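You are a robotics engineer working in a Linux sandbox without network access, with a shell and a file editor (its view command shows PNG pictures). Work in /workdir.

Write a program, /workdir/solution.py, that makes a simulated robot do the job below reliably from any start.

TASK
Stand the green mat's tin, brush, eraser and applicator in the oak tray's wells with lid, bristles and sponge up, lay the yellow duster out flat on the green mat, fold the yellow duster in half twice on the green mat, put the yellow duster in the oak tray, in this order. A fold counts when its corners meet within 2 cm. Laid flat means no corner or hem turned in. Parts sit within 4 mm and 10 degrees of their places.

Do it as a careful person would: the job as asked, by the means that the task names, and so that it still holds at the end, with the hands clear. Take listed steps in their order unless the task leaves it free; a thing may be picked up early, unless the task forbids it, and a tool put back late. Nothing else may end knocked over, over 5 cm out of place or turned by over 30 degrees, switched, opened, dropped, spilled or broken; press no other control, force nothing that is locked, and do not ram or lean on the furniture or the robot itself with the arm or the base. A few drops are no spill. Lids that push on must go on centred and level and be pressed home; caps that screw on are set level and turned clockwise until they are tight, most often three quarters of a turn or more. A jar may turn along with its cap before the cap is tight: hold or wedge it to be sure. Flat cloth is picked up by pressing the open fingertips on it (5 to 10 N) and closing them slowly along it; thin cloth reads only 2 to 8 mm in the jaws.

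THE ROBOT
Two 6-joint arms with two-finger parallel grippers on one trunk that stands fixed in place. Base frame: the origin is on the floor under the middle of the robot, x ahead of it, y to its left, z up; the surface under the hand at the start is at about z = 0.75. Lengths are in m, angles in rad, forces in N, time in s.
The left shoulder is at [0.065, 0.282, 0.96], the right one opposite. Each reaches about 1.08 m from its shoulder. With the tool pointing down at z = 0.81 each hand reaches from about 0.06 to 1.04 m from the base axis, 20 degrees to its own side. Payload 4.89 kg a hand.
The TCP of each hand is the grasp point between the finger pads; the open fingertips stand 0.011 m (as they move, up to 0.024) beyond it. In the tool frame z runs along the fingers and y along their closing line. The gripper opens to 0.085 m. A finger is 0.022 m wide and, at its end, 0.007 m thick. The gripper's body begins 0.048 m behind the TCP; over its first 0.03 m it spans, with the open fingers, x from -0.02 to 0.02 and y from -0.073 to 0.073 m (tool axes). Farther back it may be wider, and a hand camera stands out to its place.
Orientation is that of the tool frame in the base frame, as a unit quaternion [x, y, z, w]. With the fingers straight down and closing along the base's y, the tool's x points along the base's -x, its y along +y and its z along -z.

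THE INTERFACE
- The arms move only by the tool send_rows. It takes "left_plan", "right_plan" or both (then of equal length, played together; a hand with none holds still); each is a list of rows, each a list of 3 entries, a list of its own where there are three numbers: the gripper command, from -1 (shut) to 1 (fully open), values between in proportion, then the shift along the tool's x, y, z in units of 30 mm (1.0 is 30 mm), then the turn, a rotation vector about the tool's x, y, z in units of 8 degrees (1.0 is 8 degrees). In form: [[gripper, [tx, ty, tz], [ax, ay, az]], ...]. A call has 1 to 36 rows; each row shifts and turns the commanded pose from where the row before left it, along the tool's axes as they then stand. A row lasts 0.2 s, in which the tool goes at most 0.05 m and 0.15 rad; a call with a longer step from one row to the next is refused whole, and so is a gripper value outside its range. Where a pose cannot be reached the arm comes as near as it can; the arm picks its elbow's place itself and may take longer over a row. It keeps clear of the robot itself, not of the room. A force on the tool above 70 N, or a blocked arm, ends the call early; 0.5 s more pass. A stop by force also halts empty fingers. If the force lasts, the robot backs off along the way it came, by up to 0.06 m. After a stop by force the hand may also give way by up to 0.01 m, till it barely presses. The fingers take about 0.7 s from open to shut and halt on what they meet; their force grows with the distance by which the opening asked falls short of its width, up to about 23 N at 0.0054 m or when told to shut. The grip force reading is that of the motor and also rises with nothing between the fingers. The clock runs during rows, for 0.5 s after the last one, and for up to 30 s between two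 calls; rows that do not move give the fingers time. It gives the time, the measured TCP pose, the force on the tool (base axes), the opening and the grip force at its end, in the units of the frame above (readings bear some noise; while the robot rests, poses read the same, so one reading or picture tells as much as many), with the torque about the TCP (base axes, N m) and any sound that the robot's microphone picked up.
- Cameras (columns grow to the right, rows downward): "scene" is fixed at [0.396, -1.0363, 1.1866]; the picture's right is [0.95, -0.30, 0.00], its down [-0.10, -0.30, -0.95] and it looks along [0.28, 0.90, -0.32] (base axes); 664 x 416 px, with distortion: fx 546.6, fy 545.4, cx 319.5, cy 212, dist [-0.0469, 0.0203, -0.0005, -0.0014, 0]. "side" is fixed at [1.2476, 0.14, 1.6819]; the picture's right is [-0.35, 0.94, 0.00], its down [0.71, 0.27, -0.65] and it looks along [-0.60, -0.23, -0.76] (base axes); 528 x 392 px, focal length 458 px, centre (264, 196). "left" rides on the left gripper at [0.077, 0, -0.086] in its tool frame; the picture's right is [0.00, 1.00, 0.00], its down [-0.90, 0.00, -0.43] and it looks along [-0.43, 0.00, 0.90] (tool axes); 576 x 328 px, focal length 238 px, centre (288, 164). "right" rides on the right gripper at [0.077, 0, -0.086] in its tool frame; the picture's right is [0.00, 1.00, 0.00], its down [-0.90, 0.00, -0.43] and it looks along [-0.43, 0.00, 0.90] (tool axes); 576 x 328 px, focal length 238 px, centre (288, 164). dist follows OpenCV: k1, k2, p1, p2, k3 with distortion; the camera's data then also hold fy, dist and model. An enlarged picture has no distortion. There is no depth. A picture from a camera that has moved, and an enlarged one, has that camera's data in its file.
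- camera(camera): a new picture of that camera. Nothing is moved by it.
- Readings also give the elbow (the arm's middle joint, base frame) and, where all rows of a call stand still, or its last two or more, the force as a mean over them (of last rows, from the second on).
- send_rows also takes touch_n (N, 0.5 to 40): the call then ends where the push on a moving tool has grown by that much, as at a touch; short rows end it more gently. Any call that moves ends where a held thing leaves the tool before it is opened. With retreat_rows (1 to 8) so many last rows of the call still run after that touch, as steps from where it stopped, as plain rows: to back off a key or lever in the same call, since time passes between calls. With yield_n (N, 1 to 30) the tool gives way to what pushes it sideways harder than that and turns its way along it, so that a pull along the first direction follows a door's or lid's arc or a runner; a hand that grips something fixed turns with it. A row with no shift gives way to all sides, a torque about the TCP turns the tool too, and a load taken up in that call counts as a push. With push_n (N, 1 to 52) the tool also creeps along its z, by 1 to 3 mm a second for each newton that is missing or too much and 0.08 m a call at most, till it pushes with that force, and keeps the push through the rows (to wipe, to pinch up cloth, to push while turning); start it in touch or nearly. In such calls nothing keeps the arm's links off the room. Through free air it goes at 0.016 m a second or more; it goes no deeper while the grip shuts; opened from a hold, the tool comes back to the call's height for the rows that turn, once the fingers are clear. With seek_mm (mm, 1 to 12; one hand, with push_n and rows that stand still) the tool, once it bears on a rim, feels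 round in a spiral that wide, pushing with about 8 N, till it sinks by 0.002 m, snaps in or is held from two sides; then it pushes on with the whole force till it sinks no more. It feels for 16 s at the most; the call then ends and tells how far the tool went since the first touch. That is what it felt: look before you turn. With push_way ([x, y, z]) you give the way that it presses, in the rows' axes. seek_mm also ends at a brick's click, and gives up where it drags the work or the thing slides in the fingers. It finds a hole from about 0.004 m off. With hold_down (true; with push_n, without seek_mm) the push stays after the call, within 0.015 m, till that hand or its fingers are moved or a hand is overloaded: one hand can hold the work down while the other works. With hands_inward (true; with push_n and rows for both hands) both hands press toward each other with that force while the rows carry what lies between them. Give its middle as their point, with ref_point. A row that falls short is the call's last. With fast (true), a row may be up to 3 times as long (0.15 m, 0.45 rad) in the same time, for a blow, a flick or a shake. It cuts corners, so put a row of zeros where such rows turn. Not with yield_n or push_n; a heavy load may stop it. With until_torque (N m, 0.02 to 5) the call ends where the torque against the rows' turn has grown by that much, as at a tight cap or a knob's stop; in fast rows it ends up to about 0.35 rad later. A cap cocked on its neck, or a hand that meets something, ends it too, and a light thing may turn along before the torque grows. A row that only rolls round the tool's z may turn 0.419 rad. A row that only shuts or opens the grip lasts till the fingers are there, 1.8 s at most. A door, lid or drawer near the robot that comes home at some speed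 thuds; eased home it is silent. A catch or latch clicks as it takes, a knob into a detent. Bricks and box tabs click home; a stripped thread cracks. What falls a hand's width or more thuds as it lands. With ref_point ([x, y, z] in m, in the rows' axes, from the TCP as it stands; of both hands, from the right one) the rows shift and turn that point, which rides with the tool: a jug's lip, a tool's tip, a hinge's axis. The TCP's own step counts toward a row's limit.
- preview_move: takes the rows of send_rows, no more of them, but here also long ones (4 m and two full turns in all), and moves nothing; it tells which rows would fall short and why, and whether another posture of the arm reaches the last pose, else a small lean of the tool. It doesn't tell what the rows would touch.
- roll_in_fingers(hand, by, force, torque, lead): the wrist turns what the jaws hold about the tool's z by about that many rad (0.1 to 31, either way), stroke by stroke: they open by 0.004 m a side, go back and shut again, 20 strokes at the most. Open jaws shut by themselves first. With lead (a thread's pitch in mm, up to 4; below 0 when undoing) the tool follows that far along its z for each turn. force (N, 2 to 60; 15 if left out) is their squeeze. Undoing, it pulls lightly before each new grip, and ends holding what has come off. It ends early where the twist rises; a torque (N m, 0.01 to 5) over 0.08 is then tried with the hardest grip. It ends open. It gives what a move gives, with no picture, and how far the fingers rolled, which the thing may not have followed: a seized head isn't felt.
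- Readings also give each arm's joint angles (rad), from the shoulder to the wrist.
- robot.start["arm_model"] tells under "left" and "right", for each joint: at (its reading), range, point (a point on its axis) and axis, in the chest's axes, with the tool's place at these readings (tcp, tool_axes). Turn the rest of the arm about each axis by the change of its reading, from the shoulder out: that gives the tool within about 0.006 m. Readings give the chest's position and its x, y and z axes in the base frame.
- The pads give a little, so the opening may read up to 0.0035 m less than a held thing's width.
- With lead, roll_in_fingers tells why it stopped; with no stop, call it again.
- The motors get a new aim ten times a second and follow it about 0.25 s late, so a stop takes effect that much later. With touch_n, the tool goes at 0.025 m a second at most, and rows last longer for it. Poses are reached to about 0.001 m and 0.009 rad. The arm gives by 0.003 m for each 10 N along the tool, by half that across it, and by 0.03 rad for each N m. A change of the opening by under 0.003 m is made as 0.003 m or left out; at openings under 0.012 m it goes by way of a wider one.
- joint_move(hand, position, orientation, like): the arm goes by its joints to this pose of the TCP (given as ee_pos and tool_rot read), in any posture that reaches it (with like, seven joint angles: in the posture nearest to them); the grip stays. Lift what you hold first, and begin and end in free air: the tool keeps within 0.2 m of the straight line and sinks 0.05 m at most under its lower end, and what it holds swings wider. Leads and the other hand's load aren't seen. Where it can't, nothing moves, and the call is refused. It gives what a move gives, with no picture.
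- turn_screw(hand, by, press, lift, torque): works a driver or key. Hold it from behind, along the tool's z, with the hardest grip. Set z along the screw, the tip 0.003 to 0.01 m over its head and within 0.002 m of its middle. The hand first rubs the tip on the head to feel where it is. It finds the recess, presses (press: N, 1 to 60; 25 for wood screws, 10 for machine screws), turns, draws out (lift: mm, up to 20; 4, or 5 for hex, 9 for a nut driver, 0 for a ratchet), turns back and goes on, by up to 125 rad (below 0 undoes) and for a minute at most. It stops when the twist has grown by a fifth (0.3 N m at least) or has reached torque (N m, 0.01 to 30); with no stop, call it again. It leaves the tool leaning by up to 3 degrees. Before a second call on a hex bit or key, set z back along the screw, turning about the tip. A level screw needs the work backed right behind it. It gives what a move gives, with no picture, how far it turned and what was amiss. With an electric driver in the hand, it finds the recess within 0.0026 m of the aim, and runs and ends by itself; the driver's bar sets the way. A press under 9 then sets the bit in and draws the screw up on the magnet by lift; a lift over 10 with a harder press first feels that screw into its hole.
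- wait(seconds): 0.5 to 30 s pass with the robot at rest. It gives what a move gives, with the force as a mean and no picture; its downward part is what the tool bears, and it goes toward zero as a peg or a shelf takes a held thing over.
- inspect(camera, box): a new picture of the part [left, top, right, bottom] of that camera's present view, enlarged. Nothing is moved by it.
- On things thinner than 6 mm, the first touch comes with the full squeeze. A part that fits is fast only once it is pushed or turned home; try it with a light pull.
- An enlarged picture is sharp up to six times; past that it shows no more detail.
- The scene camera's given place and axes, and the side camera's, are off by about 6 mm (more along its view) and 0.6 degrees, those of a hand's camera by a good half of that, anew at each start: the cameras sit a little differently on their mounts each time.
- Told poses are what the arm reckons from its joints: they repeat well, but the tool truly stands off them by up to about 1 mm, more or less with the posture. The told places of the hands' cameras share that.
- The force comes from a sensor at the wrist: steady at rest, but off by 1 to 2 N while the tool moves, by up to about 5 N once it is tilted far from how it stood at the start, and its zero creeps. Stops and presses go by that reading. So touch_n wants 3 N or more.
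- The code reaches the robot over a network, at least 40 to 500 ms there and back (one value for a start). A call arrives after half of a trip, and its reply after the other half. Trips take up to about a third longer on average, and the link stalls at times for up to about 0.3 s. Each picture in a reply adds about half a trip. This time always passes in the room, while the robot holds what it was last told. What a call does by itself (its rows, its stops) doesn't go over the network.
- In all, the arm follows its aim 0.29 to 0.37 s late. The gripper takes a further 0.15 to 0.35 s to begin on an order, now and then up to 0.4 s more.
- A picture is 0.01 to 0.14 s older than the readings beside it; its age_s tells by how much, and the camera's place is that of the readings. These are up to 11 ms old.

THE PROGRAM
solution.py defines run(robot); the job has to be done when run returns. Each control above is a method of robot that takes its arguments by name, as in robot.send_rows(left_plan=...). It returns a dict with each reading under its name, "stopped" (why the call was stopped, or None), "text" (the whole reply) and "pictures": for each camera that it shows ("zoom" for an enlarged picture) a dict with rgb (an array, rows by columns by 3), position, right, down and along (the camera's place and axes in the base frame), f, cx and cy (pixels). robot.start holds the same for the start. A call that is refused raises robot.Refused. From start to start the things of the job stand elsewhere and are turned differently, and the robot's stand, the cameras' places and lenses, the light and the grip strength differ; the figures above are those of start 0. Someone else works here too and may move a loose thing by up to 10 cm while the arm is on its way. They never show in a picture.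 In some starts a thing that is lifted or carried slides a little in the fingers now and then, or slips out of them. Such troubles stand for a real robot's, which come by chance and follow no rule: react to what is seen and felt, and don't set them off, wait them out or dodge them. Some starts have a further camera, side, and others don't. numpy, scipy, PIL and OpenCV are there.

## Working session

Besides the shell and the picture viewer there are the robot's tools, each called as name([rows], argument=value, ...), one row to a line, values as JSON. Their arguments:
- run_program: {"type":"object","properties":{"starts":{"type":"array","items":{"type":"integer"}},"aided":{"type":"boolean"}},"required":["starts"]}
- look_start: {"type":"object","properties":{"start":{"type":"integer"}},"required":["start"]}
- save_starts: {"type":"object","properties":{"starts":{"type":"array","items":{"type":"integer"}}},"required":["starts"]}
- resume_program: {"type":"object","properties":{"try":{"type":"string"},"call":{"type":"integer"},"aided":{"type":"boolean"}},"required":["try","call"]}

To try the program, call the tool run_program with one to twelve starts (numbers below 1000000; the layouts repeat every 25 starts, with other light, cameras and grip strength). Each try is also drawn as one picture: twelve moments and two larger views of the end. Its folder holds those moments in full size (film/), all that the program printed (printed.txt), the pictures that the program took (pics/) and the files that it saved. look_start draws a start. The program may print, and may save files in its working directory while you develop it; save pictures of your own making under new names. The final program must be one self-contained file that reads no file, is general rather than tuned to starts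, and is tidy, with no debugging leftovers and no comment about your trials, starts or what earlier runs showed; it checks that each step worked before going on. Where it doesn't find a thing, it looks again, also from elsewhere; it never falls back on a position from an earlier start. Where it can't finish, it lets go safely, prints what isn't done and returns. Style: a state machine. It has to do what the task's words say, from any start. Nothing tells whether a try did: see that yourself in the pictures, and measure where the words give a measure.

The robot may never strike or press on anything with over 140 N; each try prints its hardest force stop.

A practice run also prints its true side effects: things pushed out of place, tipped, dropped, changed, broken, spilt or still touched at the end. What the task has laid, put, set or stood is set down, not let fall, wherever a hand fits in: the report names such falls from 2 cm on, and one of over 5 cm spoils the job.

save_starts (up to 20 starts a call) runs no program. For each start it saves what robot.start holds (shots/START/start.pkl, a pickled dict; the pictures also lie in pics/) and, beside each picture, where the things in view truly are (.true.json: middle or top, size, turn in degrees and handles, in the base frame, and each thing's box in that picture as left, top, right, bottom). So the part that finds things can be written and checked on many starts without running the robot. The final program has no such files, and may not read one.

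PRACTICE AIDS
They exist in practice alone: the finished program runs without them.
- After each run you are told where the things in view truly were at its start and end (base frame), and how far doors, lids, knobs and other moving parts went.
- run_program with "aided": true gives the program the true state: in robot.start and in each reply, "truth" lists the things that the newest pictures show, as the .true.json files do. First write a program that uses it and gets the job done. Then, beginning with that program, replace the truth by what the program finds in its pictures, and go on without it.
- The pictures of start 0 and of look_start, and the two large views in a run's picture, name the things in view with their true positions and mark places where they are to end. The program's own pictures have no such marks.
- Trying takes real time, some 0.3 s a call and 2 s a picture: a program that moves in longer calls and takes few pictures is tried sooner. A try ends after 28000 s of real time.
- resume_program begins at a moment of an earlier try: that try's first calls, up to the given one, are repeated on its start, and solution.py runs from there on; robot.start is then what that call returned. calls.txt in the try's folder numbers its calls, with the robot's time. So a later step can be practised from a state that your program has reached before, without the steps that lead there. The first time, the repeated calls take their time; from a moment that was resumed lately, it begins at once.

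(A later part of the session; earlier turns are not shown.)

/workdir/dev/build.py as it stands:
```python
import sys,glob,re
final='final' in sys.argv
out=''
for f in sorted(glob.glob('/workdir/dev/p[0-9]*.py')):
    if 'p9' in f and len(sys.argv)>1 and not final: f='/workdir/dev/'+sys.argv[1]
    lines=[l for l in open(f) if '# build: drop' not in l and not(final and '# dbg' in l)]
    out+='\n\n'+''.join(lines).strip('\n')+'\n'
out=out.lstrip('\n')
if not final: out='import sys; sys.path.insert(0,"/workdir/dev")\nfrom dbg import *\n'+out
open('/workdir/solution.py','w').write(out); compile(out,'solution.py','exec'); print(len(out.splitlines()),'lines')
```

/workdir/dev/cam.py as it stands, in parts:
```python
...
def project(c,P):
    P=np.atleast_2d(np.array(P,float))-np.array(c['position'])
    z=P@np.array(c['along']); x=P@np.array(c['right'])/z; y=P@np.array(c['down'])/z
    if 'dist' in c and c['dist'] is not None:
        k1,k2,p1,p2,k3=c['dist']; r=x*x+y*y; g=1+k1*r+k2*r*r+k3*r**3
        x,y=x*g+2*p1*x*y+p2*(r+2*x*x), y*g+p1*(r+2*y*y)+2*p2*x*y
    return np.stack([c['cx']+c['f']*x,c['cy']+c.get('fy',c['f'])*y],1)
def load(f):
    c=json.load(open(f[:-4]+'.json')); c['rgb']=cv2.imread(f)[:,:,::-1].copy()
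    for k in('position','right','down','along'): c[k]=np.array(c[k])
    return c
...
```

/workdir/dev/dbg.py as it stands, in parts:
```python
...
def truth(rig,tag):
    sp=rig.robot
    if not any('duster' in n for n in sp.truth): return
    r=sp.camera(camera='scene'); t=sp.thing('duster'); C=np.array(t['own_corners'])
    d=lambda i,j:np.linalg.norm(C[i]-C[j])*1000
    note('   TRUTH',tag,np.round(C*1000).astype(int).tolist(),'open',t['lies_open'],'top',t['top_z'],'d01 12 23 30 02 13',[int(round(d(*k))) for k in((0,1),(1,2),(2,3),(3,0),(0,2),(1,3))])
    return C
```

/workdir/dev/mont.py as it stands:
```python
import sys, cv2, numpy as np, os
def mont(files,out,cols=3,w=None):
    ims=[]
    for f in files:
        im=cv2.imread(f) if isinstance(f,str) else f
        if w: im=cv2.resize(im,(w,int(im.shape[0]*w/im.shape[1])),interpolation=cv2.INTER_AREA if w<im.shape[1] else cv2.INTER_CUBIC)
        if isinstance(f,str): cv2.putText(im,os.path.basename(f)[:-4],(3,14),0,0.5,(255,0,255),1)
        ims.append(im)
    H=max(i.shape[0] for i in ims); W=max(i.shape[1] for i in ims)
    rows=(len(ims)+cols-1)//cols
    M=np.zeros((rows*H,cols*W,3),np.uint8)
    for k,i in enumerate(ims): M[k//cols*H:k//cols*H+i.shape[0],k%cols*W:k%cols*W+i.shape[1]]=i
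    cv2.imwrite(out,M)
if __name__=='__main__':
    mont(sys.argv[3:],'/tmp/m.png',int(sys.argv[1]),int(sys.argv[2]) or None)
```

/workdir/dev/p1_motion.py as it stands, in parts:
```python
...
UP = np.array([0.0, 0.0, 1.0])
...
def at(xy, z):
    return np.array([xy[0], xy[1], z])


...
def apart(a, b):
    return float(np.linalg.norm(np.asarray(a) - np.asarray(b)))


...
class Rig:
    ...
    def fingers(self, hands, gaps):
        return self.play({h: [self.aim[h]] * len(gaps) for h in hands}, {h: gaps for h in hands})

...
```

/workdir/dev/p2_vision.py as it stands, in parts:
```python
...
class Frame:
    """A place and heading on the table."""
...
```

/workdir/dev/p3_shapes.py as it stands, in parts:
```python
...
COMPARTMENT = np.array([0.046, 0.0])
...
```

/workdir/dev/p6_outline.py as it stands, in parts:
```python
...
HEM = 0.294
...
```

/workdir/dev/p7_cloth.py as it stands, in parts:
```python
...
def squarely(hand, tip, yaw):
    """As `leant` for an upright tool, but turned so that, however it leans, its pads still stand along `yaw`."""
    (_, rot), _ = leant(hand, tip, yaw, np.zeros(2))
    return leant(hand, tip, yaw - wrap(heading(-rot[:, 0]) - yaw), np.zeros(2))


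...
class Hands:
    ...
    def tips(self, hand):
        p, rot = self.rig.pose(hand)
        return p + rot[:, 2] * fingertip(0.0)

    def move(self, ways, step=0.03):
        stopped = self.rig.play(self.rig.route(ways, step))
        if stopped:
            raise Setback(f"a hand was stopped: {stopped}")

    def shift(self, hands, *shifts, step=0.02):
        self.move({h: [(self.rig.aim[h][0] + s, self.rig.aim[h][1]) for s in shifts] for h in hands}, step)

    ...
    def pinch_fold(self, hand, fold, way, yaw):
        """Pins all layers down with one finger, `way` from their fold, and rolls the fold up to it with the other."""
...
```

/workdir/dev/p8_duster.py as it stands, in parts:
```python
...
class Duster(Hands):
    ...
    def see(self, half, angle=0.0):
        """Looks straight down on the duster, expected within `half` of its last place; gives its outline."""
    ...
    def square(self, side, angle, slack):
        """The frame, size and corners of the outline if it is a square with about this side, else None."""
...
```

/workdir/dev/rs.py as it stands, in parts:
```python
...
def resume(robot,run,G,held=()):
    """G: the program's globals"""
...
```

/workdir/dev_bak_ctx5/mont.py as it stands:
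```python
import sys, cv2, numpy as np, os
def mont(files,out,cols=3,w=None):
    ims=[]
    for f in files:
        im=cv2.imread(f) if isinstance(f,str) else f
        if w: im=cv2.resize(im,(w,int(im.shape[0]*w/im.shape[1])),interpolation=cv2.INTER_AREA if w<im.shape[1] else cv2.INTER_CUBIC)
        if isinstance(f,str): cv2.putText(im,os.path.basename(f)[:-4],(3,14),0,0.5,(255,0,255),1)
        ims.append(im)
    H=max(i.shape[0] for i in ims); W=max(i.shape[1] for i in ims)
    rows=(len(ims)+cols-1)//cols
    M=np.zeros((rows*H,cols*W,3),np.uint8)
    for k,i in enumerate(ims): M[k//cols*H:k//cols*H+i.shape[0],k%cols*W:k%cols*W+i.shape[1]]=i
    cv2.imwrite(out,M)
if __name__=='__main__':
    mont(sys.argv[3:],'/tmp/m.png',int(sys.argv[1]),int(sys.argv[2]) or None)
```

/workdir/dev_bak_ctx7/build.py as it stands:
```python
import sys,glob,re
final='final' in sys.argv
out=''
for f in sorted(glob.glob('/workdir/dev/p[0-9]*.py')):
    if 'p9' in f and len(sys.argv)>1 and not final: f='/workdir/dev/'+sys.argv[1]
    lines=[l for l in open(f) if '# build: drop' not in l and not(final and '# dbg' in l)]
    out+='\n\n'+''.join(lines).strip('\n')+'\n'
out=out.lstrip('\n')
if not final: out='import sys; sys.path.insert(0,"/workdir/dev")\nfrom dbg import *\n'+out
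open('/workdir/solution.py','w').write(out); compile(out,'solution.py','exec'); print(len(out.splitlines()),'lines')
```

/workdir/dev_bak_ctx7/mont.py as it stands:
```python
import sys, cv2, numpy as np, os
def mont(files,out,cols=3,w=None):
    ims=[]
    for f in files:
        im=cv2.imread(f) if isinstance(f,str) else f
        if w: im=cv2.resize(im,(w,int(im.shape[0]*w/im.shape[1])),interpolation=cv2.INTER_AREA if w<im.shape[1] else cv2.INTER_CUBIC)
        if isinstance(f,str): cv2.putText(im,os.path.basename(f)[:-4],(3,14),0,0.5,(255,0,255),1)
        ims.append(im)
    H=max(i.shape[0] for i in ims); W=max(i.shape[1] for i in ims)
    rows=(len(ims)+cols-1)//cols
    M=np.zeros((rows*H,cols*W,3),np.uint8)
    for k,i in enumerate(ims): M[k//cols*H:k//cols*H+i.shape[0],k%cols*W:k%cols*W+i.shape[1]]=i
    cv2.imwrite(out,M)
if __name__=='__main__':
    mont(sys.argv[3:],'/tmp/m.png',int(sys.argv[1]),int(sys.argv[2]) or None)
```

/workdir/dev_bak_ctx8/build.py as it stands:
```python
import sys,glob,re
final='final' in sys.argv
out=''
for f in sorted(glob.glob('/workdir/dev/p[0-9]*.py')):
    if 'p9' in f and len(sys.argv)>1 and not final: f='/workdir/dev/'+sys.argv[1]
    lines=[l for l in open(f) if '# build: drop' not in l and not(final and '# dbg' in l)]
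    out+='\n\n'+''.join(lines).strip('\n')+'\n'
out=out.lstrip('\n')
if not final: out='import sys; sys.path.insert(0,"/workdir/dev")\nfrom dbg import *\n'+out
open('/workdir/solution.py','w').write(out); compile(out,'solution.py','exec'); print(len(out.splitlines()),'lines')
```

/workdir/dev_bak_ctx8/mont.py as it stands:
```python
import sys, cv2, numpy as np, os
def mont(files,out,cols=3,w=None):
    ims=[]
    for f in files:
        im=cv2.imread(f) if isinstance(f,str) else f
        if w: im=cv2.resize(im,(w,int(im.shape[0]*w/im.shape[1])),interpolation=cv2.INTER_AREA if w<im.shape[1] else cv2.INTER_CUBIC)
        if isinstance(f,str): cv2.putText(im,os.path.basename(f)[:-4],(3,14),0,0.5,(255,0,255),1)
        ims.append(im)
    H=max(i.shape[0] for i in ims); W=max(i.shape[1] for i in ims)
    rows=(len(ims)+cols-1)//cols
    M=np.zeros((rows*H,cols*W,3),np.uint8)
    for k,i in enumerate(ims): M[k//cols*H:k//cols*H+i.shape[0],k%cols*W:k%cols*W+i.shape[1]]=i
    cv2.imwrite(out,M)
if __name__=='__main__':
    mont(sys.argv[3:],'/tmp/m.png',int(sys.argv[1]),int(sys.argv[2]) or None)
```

View /tmp/m.png

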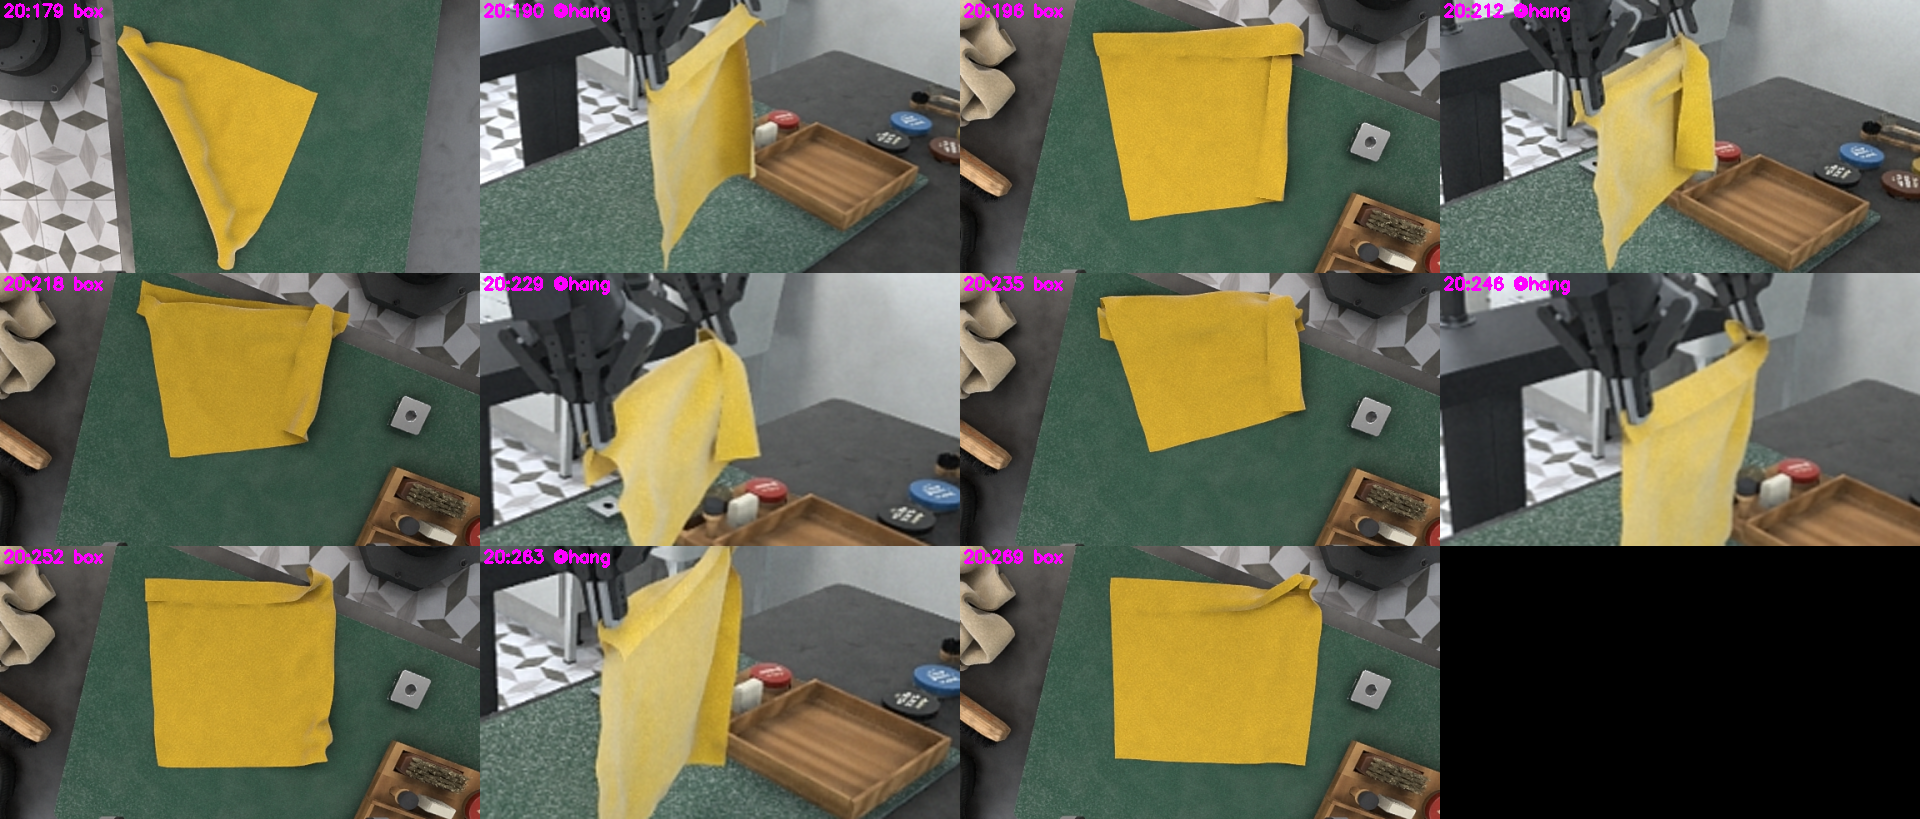

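```bash
cd /workdir/dev; python3 pb.py 4 480 071_start0:resting,box,@hanging,@setback:300-360 071_start12:pick,@stretched,box:140-230 071_start23:resting; sed -n '348,357p' ../runs/071_start0/log.txt | cut -c1-420; sed -n '240,243p' ../runs/071_start0/log.txt | cut -c1-520;  sed -n '407,412p' ../runs/071_start4/log.txt | cut -c1-420
```

```text
348 send_rows {'right_plan': 1} real=21.1 stopped=None time=626.2 left_ee_pos=[0.7485, -0.1411, 1.3035] left_wrist_force=[2.0, -0.4, -0.3] left_mean force=[2.26, -0.34, -0.22] left_finger_gap=0.0016 left_finger_force=22.1 right_ee_pos=[0.6819, -0.115, 1.0656] right_wrist_force=[1.2, -1.2, -2.7] right_mean force=[1.14, -1.05, -2.49] right_finger_gap=0.002 right_finger_force=1.5 stops so far=1, the hardest at 70 N
349 send_rows {'right_plan': 3} real=5.7 stopped=None time=627.6 left_ee_pos=[0.7485, -0.1411, 1.3035] left_wrist_force=[2.4, -0.3, 0.1] left_finger_gap=0.0016 left_finger_force=22.7 right_ee_pos=[0.6822, -0.1151, 1.1058] right_wrist_force=[1.5, -1.1, -2.9] right_finger_gap=0.002 right_finger_force=1.9 stops so far=1, the hardest at 70 N
350 send_rows {'left_plan': 11, 'right_plan': 11} real=14.2 stopped=None time=630.5 left_ee_pos=[0.6505, -0.1899, 1.157] left_wrist_force=[1.1, -0.8, 0.0] left_finger_gap=0.0016 left_finger_force=22.5 right_ee_pos=[0.7389, -0.3846, 1.1612] right_wrist_force=[1.2, 1.0, 0.7] right_finger_gap=0.002 right_finger_force=1.6 stops so far=1, the hardest at 70 N
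351 send_rows {'left_plan': 1} real=4.2 stopped=None time=631.8 left_ee_pos=[0.6507, -0.1896, 1.1571] left_wrist_force=[0.8, 0.0, 0.5] left_mean force=[1.03, -0.41, 0.48] left_finger_gap=0.0396 left_finger_force=0.0 right_ee_pos=[0.7392, -0.3842, 1.1609] right_wrist_force=[0.4, 1.1, 0.3] right_mean force=[0.47, 0.86, 0.31] right_finger_gap=0.002 right_finger_force=2.4 stops so far=1, the hardest at 70 N
352 send_rows {'left_plan': 4, 'right_plan': 4} real=5.6 stopped=None time=633.3 left_ee_pos=[0.6506, -0.0698, 1.157] left_wrist_force=[0.3, -1.1, 0.0] left_finger_gap=0.0396 left_finger_force=0.0 right_ee_pos=[0.7398, -0.384, 1.1613] right_wrist_force=[0.9, 0.6, 0.2] right_finger_gap=0.002 right_finger_force=1.5 stops so far=1, the hardest at 70 N
353 send_rows {'left_plan': 15, 'right_plan': 15} real=5.6 stopped=stopped in row 4 (right hand): the held thing left the tool; the commanded pose is now the measured one time=634.7 left_ee_pos=[0.5911, 0.054, 1.1369] left_wrist_force=[0.7, -0.2, 0.2] left_finger_gap=0.0396 left_finger_force=0.1 right_ee_pos=[0.7399, -0.3839, 1.1611] right_wrist_force=[0.9, 0.2, 0.3] right_finger_gap=0.0 right_finger_force=18.3 stops
354 send_rows {'left_plan': 1, 'right_plan': 1} real=4.0 stopped=None time=635.6 left_ee_pos=[0.5911, 0.054, 1.1371] left_wrist_force=[0.5, -0.6, -0.1] left_mean force=[0.47, -0.54, -0.06] left_finger_gap=0.0396 left_finger_force=0.0 right_ee_pos=[0.74, -0.384, 1.1611] right_wrist_force=[1.4, 0.0, 0.2] right_mean force=[1.05, -0.13, 0.09] right_finger_gap=0.0 right_finger_force=18.9 stops so far=1, the hardest at 70 
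355 send_rows {'left_plan': 12, 'right_plan': 12} real=13.8 stopped=None time=638.8 left_ee_pos=[0.4202, 0.4203, 1.0799] left_wrist_force=[-0.2, -0.6, -1.1] left_mean force=[-0.68, 0.29, -1.0] left_finger_gap=0.0396 left_finger_force=0.0 right_ee_pos=[0.738, -0.3845, 1.1642] right_wrist_force=[0.5, 0.6, 0.5] right_mean force=[0.46, 0.3, 0.26] right_finger_gap=0.0 right_finger_force=18.6 stops so far=1, the hardest at
356 send_rows {'right_plan': 13} real=12.3 stopped=None time=642.0 left_ee_pos=[0.4201, 0.4199, 1.08] left_wrist_force=[0.0, -0.5, -1.2] left_finger_gap=0.0396 left_finger_force=0.1 right_ee_pos=[0.7544, -0.1513, 1.3125] right_wrist_force=[0.5, -0.5, -0.5] right_finger_gap=0.0 right_finger_force=19.2 stops so far=1, the hardest at 70 N
357 camera {'camera': 'scene'} real=1.3 stopped=None taken=
240 send_rows {'right_plan': 15} real=3.6 stopped=None time=417.3 left_ee_pos=[0.4179, 0.4175, 1.0791] left_wrist_force=[-0.6, -0.2, -0.3] left_finger_gap=0.02 left_finger_force=0.0 right_ee_pos=[0.7929, -0.4102, 0.8091] right_wrist_force=[1.3, -0.1, 0.2] right_finger_gap=0.0 right_finger_force=17.1
241 send_rows {'right_plan': 7} real=3.0 stopped=None time=419.4 left_ee_pos=[0.4179, 0.4176, 1.079] left_wrist_force=[-0.3, -0.1, -0.1] left_finger_gap=0.02 left_finger_force=0.1 right_ee_pos=[0.8135, -0.4323, 0.7852] right_wrist_force=[0.6, 0.6, 0.3] right_finger_gap=0.0 right_finger_force=16.6
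242 send_rows {'right_plan': 4, 'push_n': 3.5} real=1.9 stopped=None time=420.9 left_ee_pos=[0.4178, 0.4176, 1.0791] left_wrist_force=[-0.4, -0.1, -0.3] left_mean force=[-0.36, -0.22, -0.19] left_finger_gap=0.02 left_finger_force=0.2 right_ee_pos=[0.8133, -0.432, 0.7829] right_wrist_force=[0.0, 0.4, 3.8] right_mean force=[0.19, 0.3, 2.39] right_finger_gap=0.0 right_finger_force=13.6
243 send_rows {'right_plan': 3} real=2.1 stopped=stopped in row 2 (right hand): the force on the tool passed its limit at 70 N (the readings are from after the stop); the commanded pose is now the measured one time=421.9 left_ee_pos=[0.418, 0.4176, 1.079] left_wrist_force=[-0.1, -0.7, -0.3] left_finger_gap=0.02 left_finger_force=0.1 right_ee_pos=[0.8135, -0.4321, 0.7842] right_wrist_force=[0.0, 0.3, 0.9] right_finger_gap=0.0 right_finger_force=16.8 stops so far=1, the hardest at 70 N stopped in row 2 (right hand)=t
407 send_rows {'left_plan': 29, 'right_plan': 29} real=22.3 stopped=None time=806.1 left_ee_pos=[0.921, -0.2387, 1.0658] left_wrist_force=[3.8, -2.3, -1.2] left_finger_gap=0.002 left_finger_force=29.7 left hand out of reach, approached as far as the arm can=row 26 (row 26: joint 3 at its end (1 is at the shoulder); short by 0.007 m and 0.017 rad) right_ee_pos=[0.9715, -0.5084, 1.0834] right_wrist_force=[0.6, 1.6, 0.2
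408 wait {'seconds': 1} real=3.9 stopped=None time=807.6 left_ee_pos=[0.9207, -0.2388, 1.0662] left_wrist_force=[3.4, -2.0, -1.2] left_mean force=[3.78, -2.36, -1.16] left_finger_gap=0.002 left_finger_force=29.1 right_ee_pos=[0.9713, -0.5086, 1.0836] right_wrist_force=[0.2, 1.5, 0.4] right_mean force=[0.27, 1.89, 0.27] right_finger_gap=0.0024 right_finger_force=7.5
409 camera {'camera': 'scene'} real=1.0 stopped=None taken=
410 send_rows {'left_plan': 32, 'right_plan': 32} real=3.5 stopped=None time=808.7 left_ee_pos=[0.9214, -0.2389, 1.0656] left_wrist_force=[4.2, -3.0, -1.1] left_finger_gap=0.002 left_finger_force=29.4 left hand out of reach, approached as far as the arm can=row 1 (row 1: joint 3 at its end (1 is at the shoulder); short by 0.029 m and 0.035 rad) right_ee_pos=[0.9884, -0.5067, 1.0706] right_wrist_force=[0.2, 2.2, 0.7] 
411 send_rows {'left_plan': 1, 'right_plan': 1} real=5.2 stopped=None time=810.0 left_ee_pos=[0.9215, -0.2385, 1.0655] left_wrist_force=[3.7, -0.8, -1.1] left_mean force=[3.85, -1.2, -0.98] left_finger_gap=0.02 left_finger_force=0.0 right_ee_pos=[0.9882, -0.5066, 1.0714] right_wrist_force=[0.6, -0.1, 0.5] right_mean force=[0.4, 0.37, 0.4] right_finger_gap=0.0204 right_finger_force=0.2
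412 send_rows {'left_plan': 6, 'right_plan': 6} real=2.4 stopped=None time=812.0 left_ee_pos=[0.8762, -0.2422, 1.1358] left_wrist_force=[3.6, -0.6, -0.7] left_finger_gap=0.02 left_finger_force=0.1 right_ee_pos=[0.9433, -0.5108, 1.1407] right_wrist_force=[0.8, -0.3, -0.1] right_finger_gap=0.0204 right_finger_force=0.0
```

View /tmp/m.png

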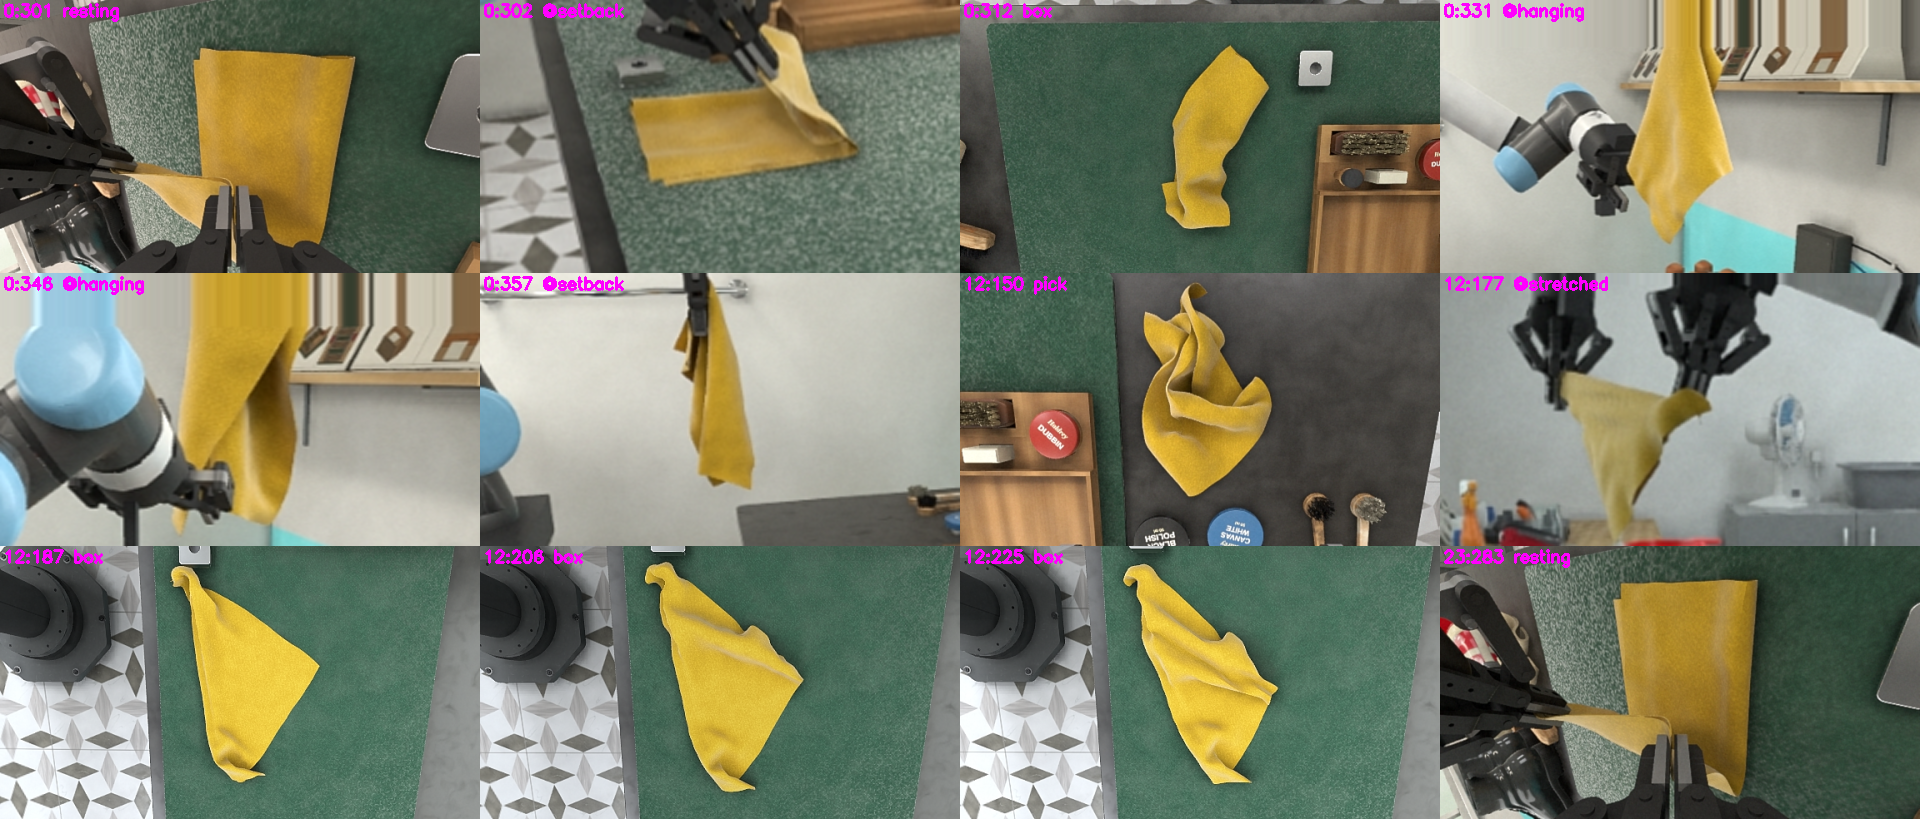

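```bash
cd /workdir/dev
cat rs.py; cat e11.py; cat queue 2>/dev/null; grep -n "70 N" ../runs/071_start23/log.txt | head -2 | cut -c1-600; sed -n '406,407p;410p' ../runs/071_start4/log.txt | cut -c1-900
```

```text
import pickle
def resume(robot,run,G,held=()):
    """G: the program's globals"""
    from dbg import Spy
    st=pickle.load(open(f'/workdir/runs/{run}/state.pkl','rb'))
    pickle.dump(st,open('state.pkl','wb'))
    robot=Spy(robot); robot.start=dict(robot.start); robot.start['pictures']=st[2]
    rig=G['Rig'](robot)
    for h in held: rig.asked[h]=0
    eyes=G['Eyes'](rig); eyes.error,eyes.balance=st[0],st[1]
    kit=G['Kit'](rig,eyes,G['Frame'](*st[3]),G['Frame'](*st[4]))
    d=G['Duster'](rig,eyes,kit)
    d.floor=G['Chart']([],kit.mat.out((0.0,-0.1)),0.32,0.759,0.004); d.room=st[6]
    d.place=kit.mat.out((-0.1,-0.1))
    return d
def pop():
    """next job from dev/queue (one python literal per line)"""
    L=open('/workdir/dev/queue').read().splitlines()
    open('/workdir/dev/queue','w').write('\n'.join(L[1:]))
    return eval(L[0])
from rs import resume,pop
def zoomscene(d,point,half):
    import json,glob
    c=json.load(open(sorted(glob.glob('/workdir/runs/050_start20/pics/*scene.json'))[-1]))
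    from cam import project
    u,v=project(c,point)[0]; s=c['f']*half/apart(point,c['position'])
    return d.rig.robot.inspect(camera='scene',box=[int(u-1.5*s),int(v-s),int(u+1.5*s),int(v+s)])
def rel(d,tag,pic=True):
    if pic: zoomscene(d,d.tips('right')+(-0.02,-0.03,0.0),0.06)
    d.rig.robot.camera(camera='scene'); C=np.array(d.rig.robot.thing('duster')['own_corners'])
    note(tag,'gap',d.rig.gap('right'),'F',d.rig.force('right'),'tips',d.tips('right')*1000,'x of layers top..bottom',np.round(C[[3,0,1,2],0]*1000),'y',np.round(C[[3,0,1,2],1]*1000))
def run(robot):
    bite,back,tilt,push,slide,pull=pop()
    d=resume(robot,'038_start20',globals()); note(bite,back,tilt,push,slide)
    stack,size=Frame((0.7013,-0.367),math.radians(1.19)),np.array([0.1497,0.1482])
    rig=d.rig; hand='right'; way=-stack.axes[0]; e=stack.out((size[0]/2,0)); yaw=stack.angle-math.pi/2
    if pull:
        xy=stack.out((-size[0]/2+0.03,-size[1]/2+0.022))
        d.touch_down({hand:pinch_pose(hand,xy,yaw,MAT_Z+0.005,0.0)[0]},0.0)
        rig.play({hand: [rig.aim[hand]] * 4}, push_n=pull[0])
        for _ in range(2):
            p, rot = rig.aim[hand]
            rig.play({hand:[(p+at(way*pull[1]/2*k/4,0),rot) for k in (1,2,3,4,4)]},push_n=pull[0]); rel(d,'pulled',False)
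        d.shift([hand],0.03*UP); rel(d,'free')
    gap=bite+0.008
    d.touch_down({hand: pinch_pose(hand, e + way * (bite-back - gap / 2), yaw, MAT_Z+0.005, gap, way * tilt)[0]}, gap)
    rig.play({hand: [rig.aim[hand]] * 4}, push_n=3 if back else push); rel(d,'down')
    if back:
        p, rot = rig.aim[hand]
        rig.play({hand:[(p+at(way*back*k/5,0),rot) for k in (1,2,3,4,5,5)]},push_n=3); rel(d,'stroked')
        rig.play({hand: [rig.aim[hand]] * 3}, push_n=push)
    p, rot = rig.aim[hand]; p=p-UP*push*0.0003
    gaps=list(np.repeat(list(np.linspace(gap,0.012,round((gap-0.012)/0.004)+1)[1:])+[0.0],3))+[0.0]*2
    path = [(p + at(way, -tilt) * (gap - g) / 2 + at(way,0)*slide*(gap-g)/gap - rot[:, 2] * (fingertip(g) - fingertip(gap)), rot) for g in gaps]
    rig.play({hand: path}, {hand: gaps}); rel(d,'closed')
    d.shift([hand], *[0.004 * UP] * 3,0.015*UP,step=0.005); rel(d,'lifted')
    d.shift([hand], at(-0.07*way,0),step=0.012); rel(d,'dragged')
463:463 send_rows {'right_plan': 4, 'push_n': 3.5} real=1.8 stopped=stopped in row 4 (right hand): the force on the tool passed its limit at 70 N (the readings are from after the stop); the commanded pose is now the measured one time=961.7 left_ee_pos=[0.4182, 0.418, 1.0781] left_wrist_force=[0.3, -0.2, -0.3] left_mean force=[-0.27, -0.51, -0.02] left_finger_gap=0.02 left_finger_force=0.1 right_ee_pos=[0.8564, -0.5212, 0.7837] right_wrist_force=[-0.8, 1.1, 1.7] right_mean force=[-1.35, 1.23, 1.86] right_finger_gap=0.0 right_finger_force=21.7 stops so far=1, the hardest at 70 N stopped in row 4
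464:464 send_rows {'right_plan': 3} real=1.8 stopped=None time=963.1 left_ee_pos=[0.4182, 0.418, 1.0781] left_wrist_force=[0.5, -0.6, -0.4] left_finger_gap=0.02 left_finger_force=0.0 right_ee_pos=[0.8566, -0.5214, 0.8236] right_wrist_force=[0.0, 0.4, -0.5] right_finger_gap=0.0 right_finger_force=22.3 stops so far=1, the hardest at 70 N
406 send_rows {'left_plan': 5, 'right_plan': 5} real=7.4 stopped=None time=800.0 left_ee_pos=[0.7792, -0.2412, 0.8159] left_wrist_force=[1.2, -0.7, 0.0] left_mean force=[1.18, -0.71, -0.01] left_finger_gap=0.002 left_finger_force=30.5 right_ee_pos=[0.874, -0.4891, 0.8163] right_wrist_force=[0.3, 1.7, -0.3] right_mean force=[0.0, 1.55, -0.07] right_finger_gap=0.0024 right_finger_force=7.2
407 send_rows {'left_plan': 29, 'right_plan': 29} real=22.3 stopped=None time=806.1 left_ee_pos=[0.921, -0.2387, 1.0658] left_wrist_force=[3.8, -2.3, -1.2] left_finger_gap=0.002 left_finger_force=29.7 left hand out of reach, approached as far as the arm can=row 26 (row 26: joint 3 at its end (1 is at the shoulder); short by 0.007 m and 0.017 rad) right_ee_pos=[0.9715, -0.5084, 1.0834] right_wrist_force=[0.6, 1.6, 0.2] right_finger_gap=0.0024 right_finger_force=7.4
410 send_rows {'left_plan': 32, 'right_plan': 32} real=3.5 stopped=None time=808.7 left_ee_pos=[0.9214, -0.2389, 1.0656] left_wrist_force=[4.2, -3.0, -1.1] left_finger_gap=0.002 left_finger_force=29.4 left hand out of reach, approached as far as the arm can=row 1 (row 1: joint 3 at its end (1 is at the shoulder); short by 0.029 m and 0.035 rad) right_ee_pos=[0.9884, -0.5067, 1.0706] right_wrist_force=[0.2, 2.2, 0.7] right_finger_gap=0.0024 right_finger_force=7.7
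```

```bash
cd /workdir/dev; cat > e12.py <<'E'
from rs import resume,pop
def zoomscene(d,point,half):
    import json,glob
    c=json.load(open(sorted(glob.glob('/workdir/runs/050_start20/pics/*scene.json'))[-1]))
    from cam import project
    u,v=project(c,point)[0]; s=c['f']*half/apart(point,c['position'])
    return d.rig.robot.inspect(camera='scene',box=[int(u-1.5*s),int(v-s),int(u+1.5*s),int(v+s)])
def run(robot):
    d=resume(robot,'038_start20',globals()); rig=d.rig
    rig.robot.camera(camera='scene')
    stack,size=Frame((0.7013,-0.367),math.radians(1.19)),np.array([0.1497,0.1482])
    hand='right'; twist=math.pi if 0 else 0.0
    edge=stack.out((0.0,size[1]/2))
    lane=Frame(d.kit.tray.out(COMPARTMENT),d.kit.tray.angle+math.pi/2)
    truth(rig,'start')
    d.pinch_fold(hand,edge,-stack.axes[1],stack.angle+twist); truth(rig,'pinched'); zoomscene(d,d.tips(hand),0.08)
    t=d.tips(hand)
    P=lambda tip,a:squarely(hand,tip,a+twist)[0]
    d.move({hand:[P(t+(0,0.0,0.04),stack.angle),P(t+(0.0,-0.03,0.13),stack.angle)]},0.012); truth(rig,'hang'); zoomscene(d,d.tips(hand)-0.05*UP,0.1)
    a=d.kit.tray.angle
    d.move({hand:[P(at(lane.out((-0.18,0)),0.90),a)]},0.02); truth(rig,'lane'); zoomscene(d,d.tips(hand)-0.05*UP,0.1)
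    d.move({hand:[P(at(lane.out((s,0)),z),a) for s,z in ((-0.15,0.888),(-0.10,0.88),(-0.05,0.85))]},0.012); truth(rig,'wall'); zoomscene(d,d.tips(hand)-0.03*UP,0.1)
    d.move({hand:[P(at(lane.out((s,0)),z),a) for s,z in ((0,0.81),(0.05,0.785),(0.06,0.776))]},0.012); truth(rig,'in'); zoomscene(d,d.tips(hand),0.1)
    rig.fingers([hand],[0.02]); d.shift([hand], *[at(0.005*d.kit.tray.axes[1],rise) for rise in (0.03,0.08)])
    d.place=d.kit.tray.out(COMPARTMENT); d.see(0.11,a); d.square(HEM/2,a,0.018)
E
python3 build.py e12.py
```

```text
1586 lines
```

resume_program(try="055_start20", call=182, aided=true)

```text
start 20: the program ran to its end; ended at 415 s after 32 calls; force stops 0; side effects: none; picture: runs/072_start20/film.png
truly, at the start (base frame, m): red dubbin tin middle [0.654, 0.109, 0.773], turned -142.0 degrees; goat-hair buffing brush middle [0.611, -0.043, 0.779], turned -93.0 degrees; sponge-tipped applicator middle [0.642, -0.142, 0.794], turned -90.0 degrees; suede eraser middle [0.589, -0.167, 0.781], turned -71.0 degrees; yellow duster middle [0.697, 0.272, 0.767], its own corners [[0.594, 0.292, 0.767], [0.609, 0.218, 0.76], [0.791, 0.275, 0.751], [0.755, 0.376, 0.759]], 28% lying open; green mat top [0.8, -0.36, 0.759], turned 180.0 degrees; oak tray top [0.908, -0.025, 0.765], turned 180.0 degrees; green mat middle [0.8, -0.24, 0.754], turned -90.0 degrees; steel applicator holder middle [0.642, -0.142, 0.766], turned -90.0 degrees; canvas white lid middle [0.9, 0.26, 0.764], turned -105.0 degrees; canvas white tin middle [0.9, 0.26, 0.758], turned -105.0 degrees; oak valet tray middle [0.862, -0.025, 0.774], turned -90.0 degrees; black polish dauber middle [0.912, 0.38, 0.764], turned 10.0 degrees; black polish lid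 middle [0.91, 0.16, 0.764], turned -80.0 degrees; black polish tin middle [0.91, 0.16, 0.758], turned -80.0 degrees; white-bristled dauber middle [0.913, 0.44, 0.764], turned 5.0 degrees
truly, at the end (base frame, m): red dubbin tin middle [0.654, 0.109, 0.773], turned -142.0 degrees; goat-hair buffing brush middle [0.611, -0.043, 0.779], turned -93.0 degrees; sponge-tipped applicator middle [0.642, -0.142, 0.794], turned -90.0 degrees; suede eraser middle [0.584, -0.152, 0.781], turned -81.0 degrees; yellow duster middle [0.903, -0.054, 0.775], its own corners [[0.816, -0.061, 0.769], [0.927, -0.171, 0.762], [0.924, -0.177, 0.76], [0.836, -0.077, 0.771]], 32% lying open; green mat top [0.8, -0.36, 0.759], turned 180.0 degrees; oak tray top [0.908, -0.025, 0.765], turned 180.0 degrees; oak valet tray middle [0.862, -0.025, 0.774], turned -90.0 degrees; green mat middle [0.8, -0.24, 0.754], turned -90.0 degrees; steel applicator holder middle [0.642, -0.142, 0.766], turned -90.0 degrees; black polish lid middle [0.91, 0.16, 0.764], turned -80.0 degrees; black polish tin middle [0.91, 0.16, 0.758], turned -80.0 degrees
```

```bash
cd /workdir/runs; r=$(ls -d 072*); cat $r/notes.txt | cut -c1-220; python3 ../dev/mont.py 3 640 $(ls $r/pics/*zoom.png | tail -6)
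```

```text
2 t=370    TRUTH start [[630 -437 763] [635 -442 760] [634 -441 760] [639 -438 768]] open 0.26 top 0.779 d01 12 23 30 02 13 [8 1 10 10 6 10]
9 t=387 fold pinched right 0.0029 [0.7017 -0.327 0.7699]
10 t=387    TRUTH pinched [[629 -434 762] [635 -443 760] [634 -442 760] [638 -436 767]] open 0.26 top 0.791 d01 12 23 30 02 13 [11 1 10 10 10 10]
13 t=391    TRUTH hang [[616 -337 803] [635 -441 761] [634 -442 760] [613 -368 797]] open 0.19 top 0.913 d01 12 23 30 02 13 [114 2 85 32 115 84]
16 t=394    TRUTH lane [[832 -177 800] [829 -313 761] [828 -313 760] [822 -209 796]] open 0.2 top 0.914 d01 12 23 30 02 13 [142 1 110 34 142 110]
19 t=398    TRUTH wall [[807 -134 779] [888 -271 760] [885 -272 760] [825 -149 773]] open 0.28 top 0.864 d01 12 23 30 02 13 [160 3 137 24 160 138]
22 t=402    TRUTH in [[816 -61 769] [927 -172 762] [923 -178 760] [836 -75 772]] open 0.31 top 0.796 d01 12 23 30 02 13 [157 7 135 25 159 133]
31 t=414 box [0.9015 -0.0602] -22.39 [159.2 175.2] corners [[-7.349 -11.88] [-17.58 9.396] [17.58 -85.74] [9.95 -1.006]] fill 1.014
32 t=414    TRUTH box [[816 -61 769] [927 -171 762] [924 -177 760] [836 -77 771]] open 0.32 top 0.794 d01 12 23 30 02 13 [156 7 134 26 159 131]
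```

View /tmp/m.png

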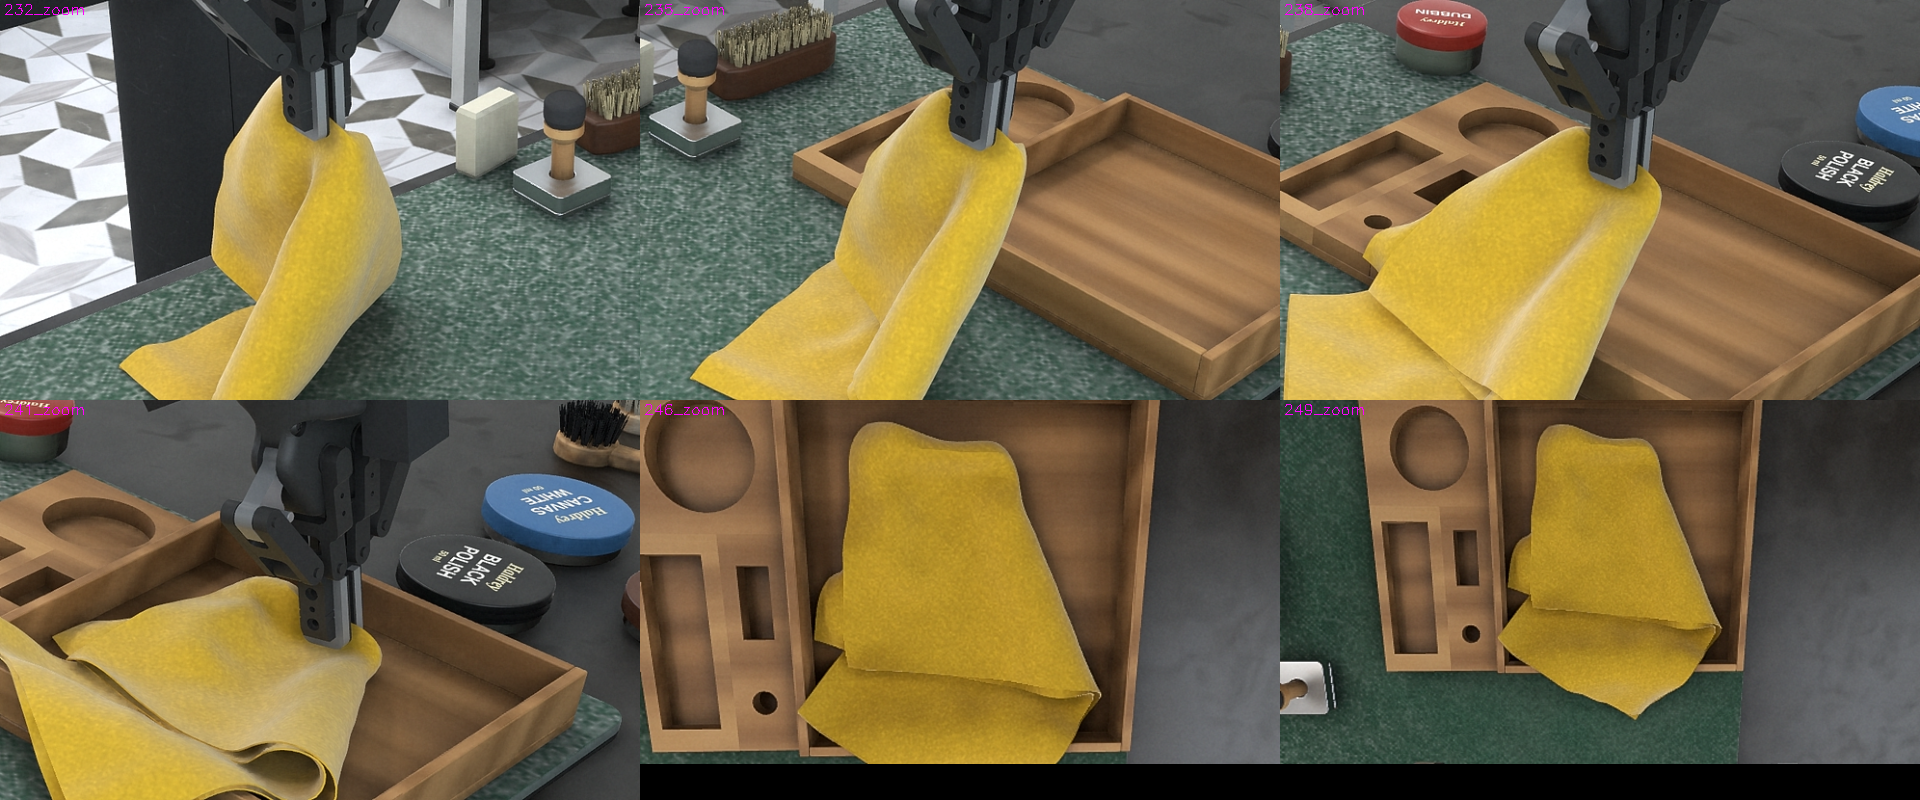

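```bash
cd /workdir/runs; r=072_start20; python3 ../dev/mont.py 2 900 $(ls $r/pics/*zoom.png | tail -7 | head -1) $(ls 055_start20/pics/*zoom.png | tail -1); sed -n '3,9p' $r/log.txt | sed 's/left_[a-z_ ]*=\(\[[^]]*\]\|[0-9.]*\)//g' | cut -c1-300
```

```text
3 send_rows {'right_plan': 1} real=1.0 stopped=None time=371.5      right_ee_pos=[0.7596, -0.3621, 0.9427] right_wrist_force=[-0.4, 0.7, 0.3] right_mean force=[-0.32, 0.4, 0.32] right_finger_gap=0.0851 right_finger_force=0.0
4 send_rows {'right_plan': 6} real=1.9 stopped=None time=373.5     right_ee_pos=[0.7006, -0.3053, 0.8263] right_wrist_force=[-0.1, 0.0, 0.6] right_finger_gap=0.0425 right_finger_force=0.0
5 send_rows {'right_plan': 3} real=1.1 stopped=None time=374.9      right_ee_pos=[0.7007, -0.3055, 0.8264] right_wrist_force=[0.0, 0.0, 0.6] right_mean force=[0.08, 0.07, 0.77] right_finger_gap=0.0425 right_finger_force=0.0
6 send_rows {'right_plan': 4} real=3.2 stopped=None time=376.6     right_ee_pos=[0.701, -0.3055, 0.7857] right_wrist_force=[0.3, 0.1, 1.1] right_finger_gap=0.0425 right_finger_force=0.0
7 send_rows {'right_plan': 4, 'push_n': 8} real=7.9 stopped=None time=378.2      right_ee_pos=[0.7012, -0.3057, 0.7823] right_wrist_force=[-1.9, 0.4, 7.8] right_mean force=[-1.14, 0.26, 5.44] right_finger_gap=0.0429 right_finger_force=1.3
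8 send_rows {'right_plan': 29} real=36.1 stopped=None time=384.8      right_ee_pos=[0.7021, -0.3252, 0.7846] right_wrist_force=[0.4, 4.0, 12.7] right_mean force=[0.06, 3.94, 13.11] right_finger_gap=0.0035 right_finger_force=7.1
9 send_rows {'right_plan': 6} real=10.9 stopped=None time=386.9     right_ee_pos=[0.7016, -0.3268, 0.7938] right_wrist_force=[0.1, 0.4, 0.1] right_finger_gap=0.0029 right_finger_force=4.7
```

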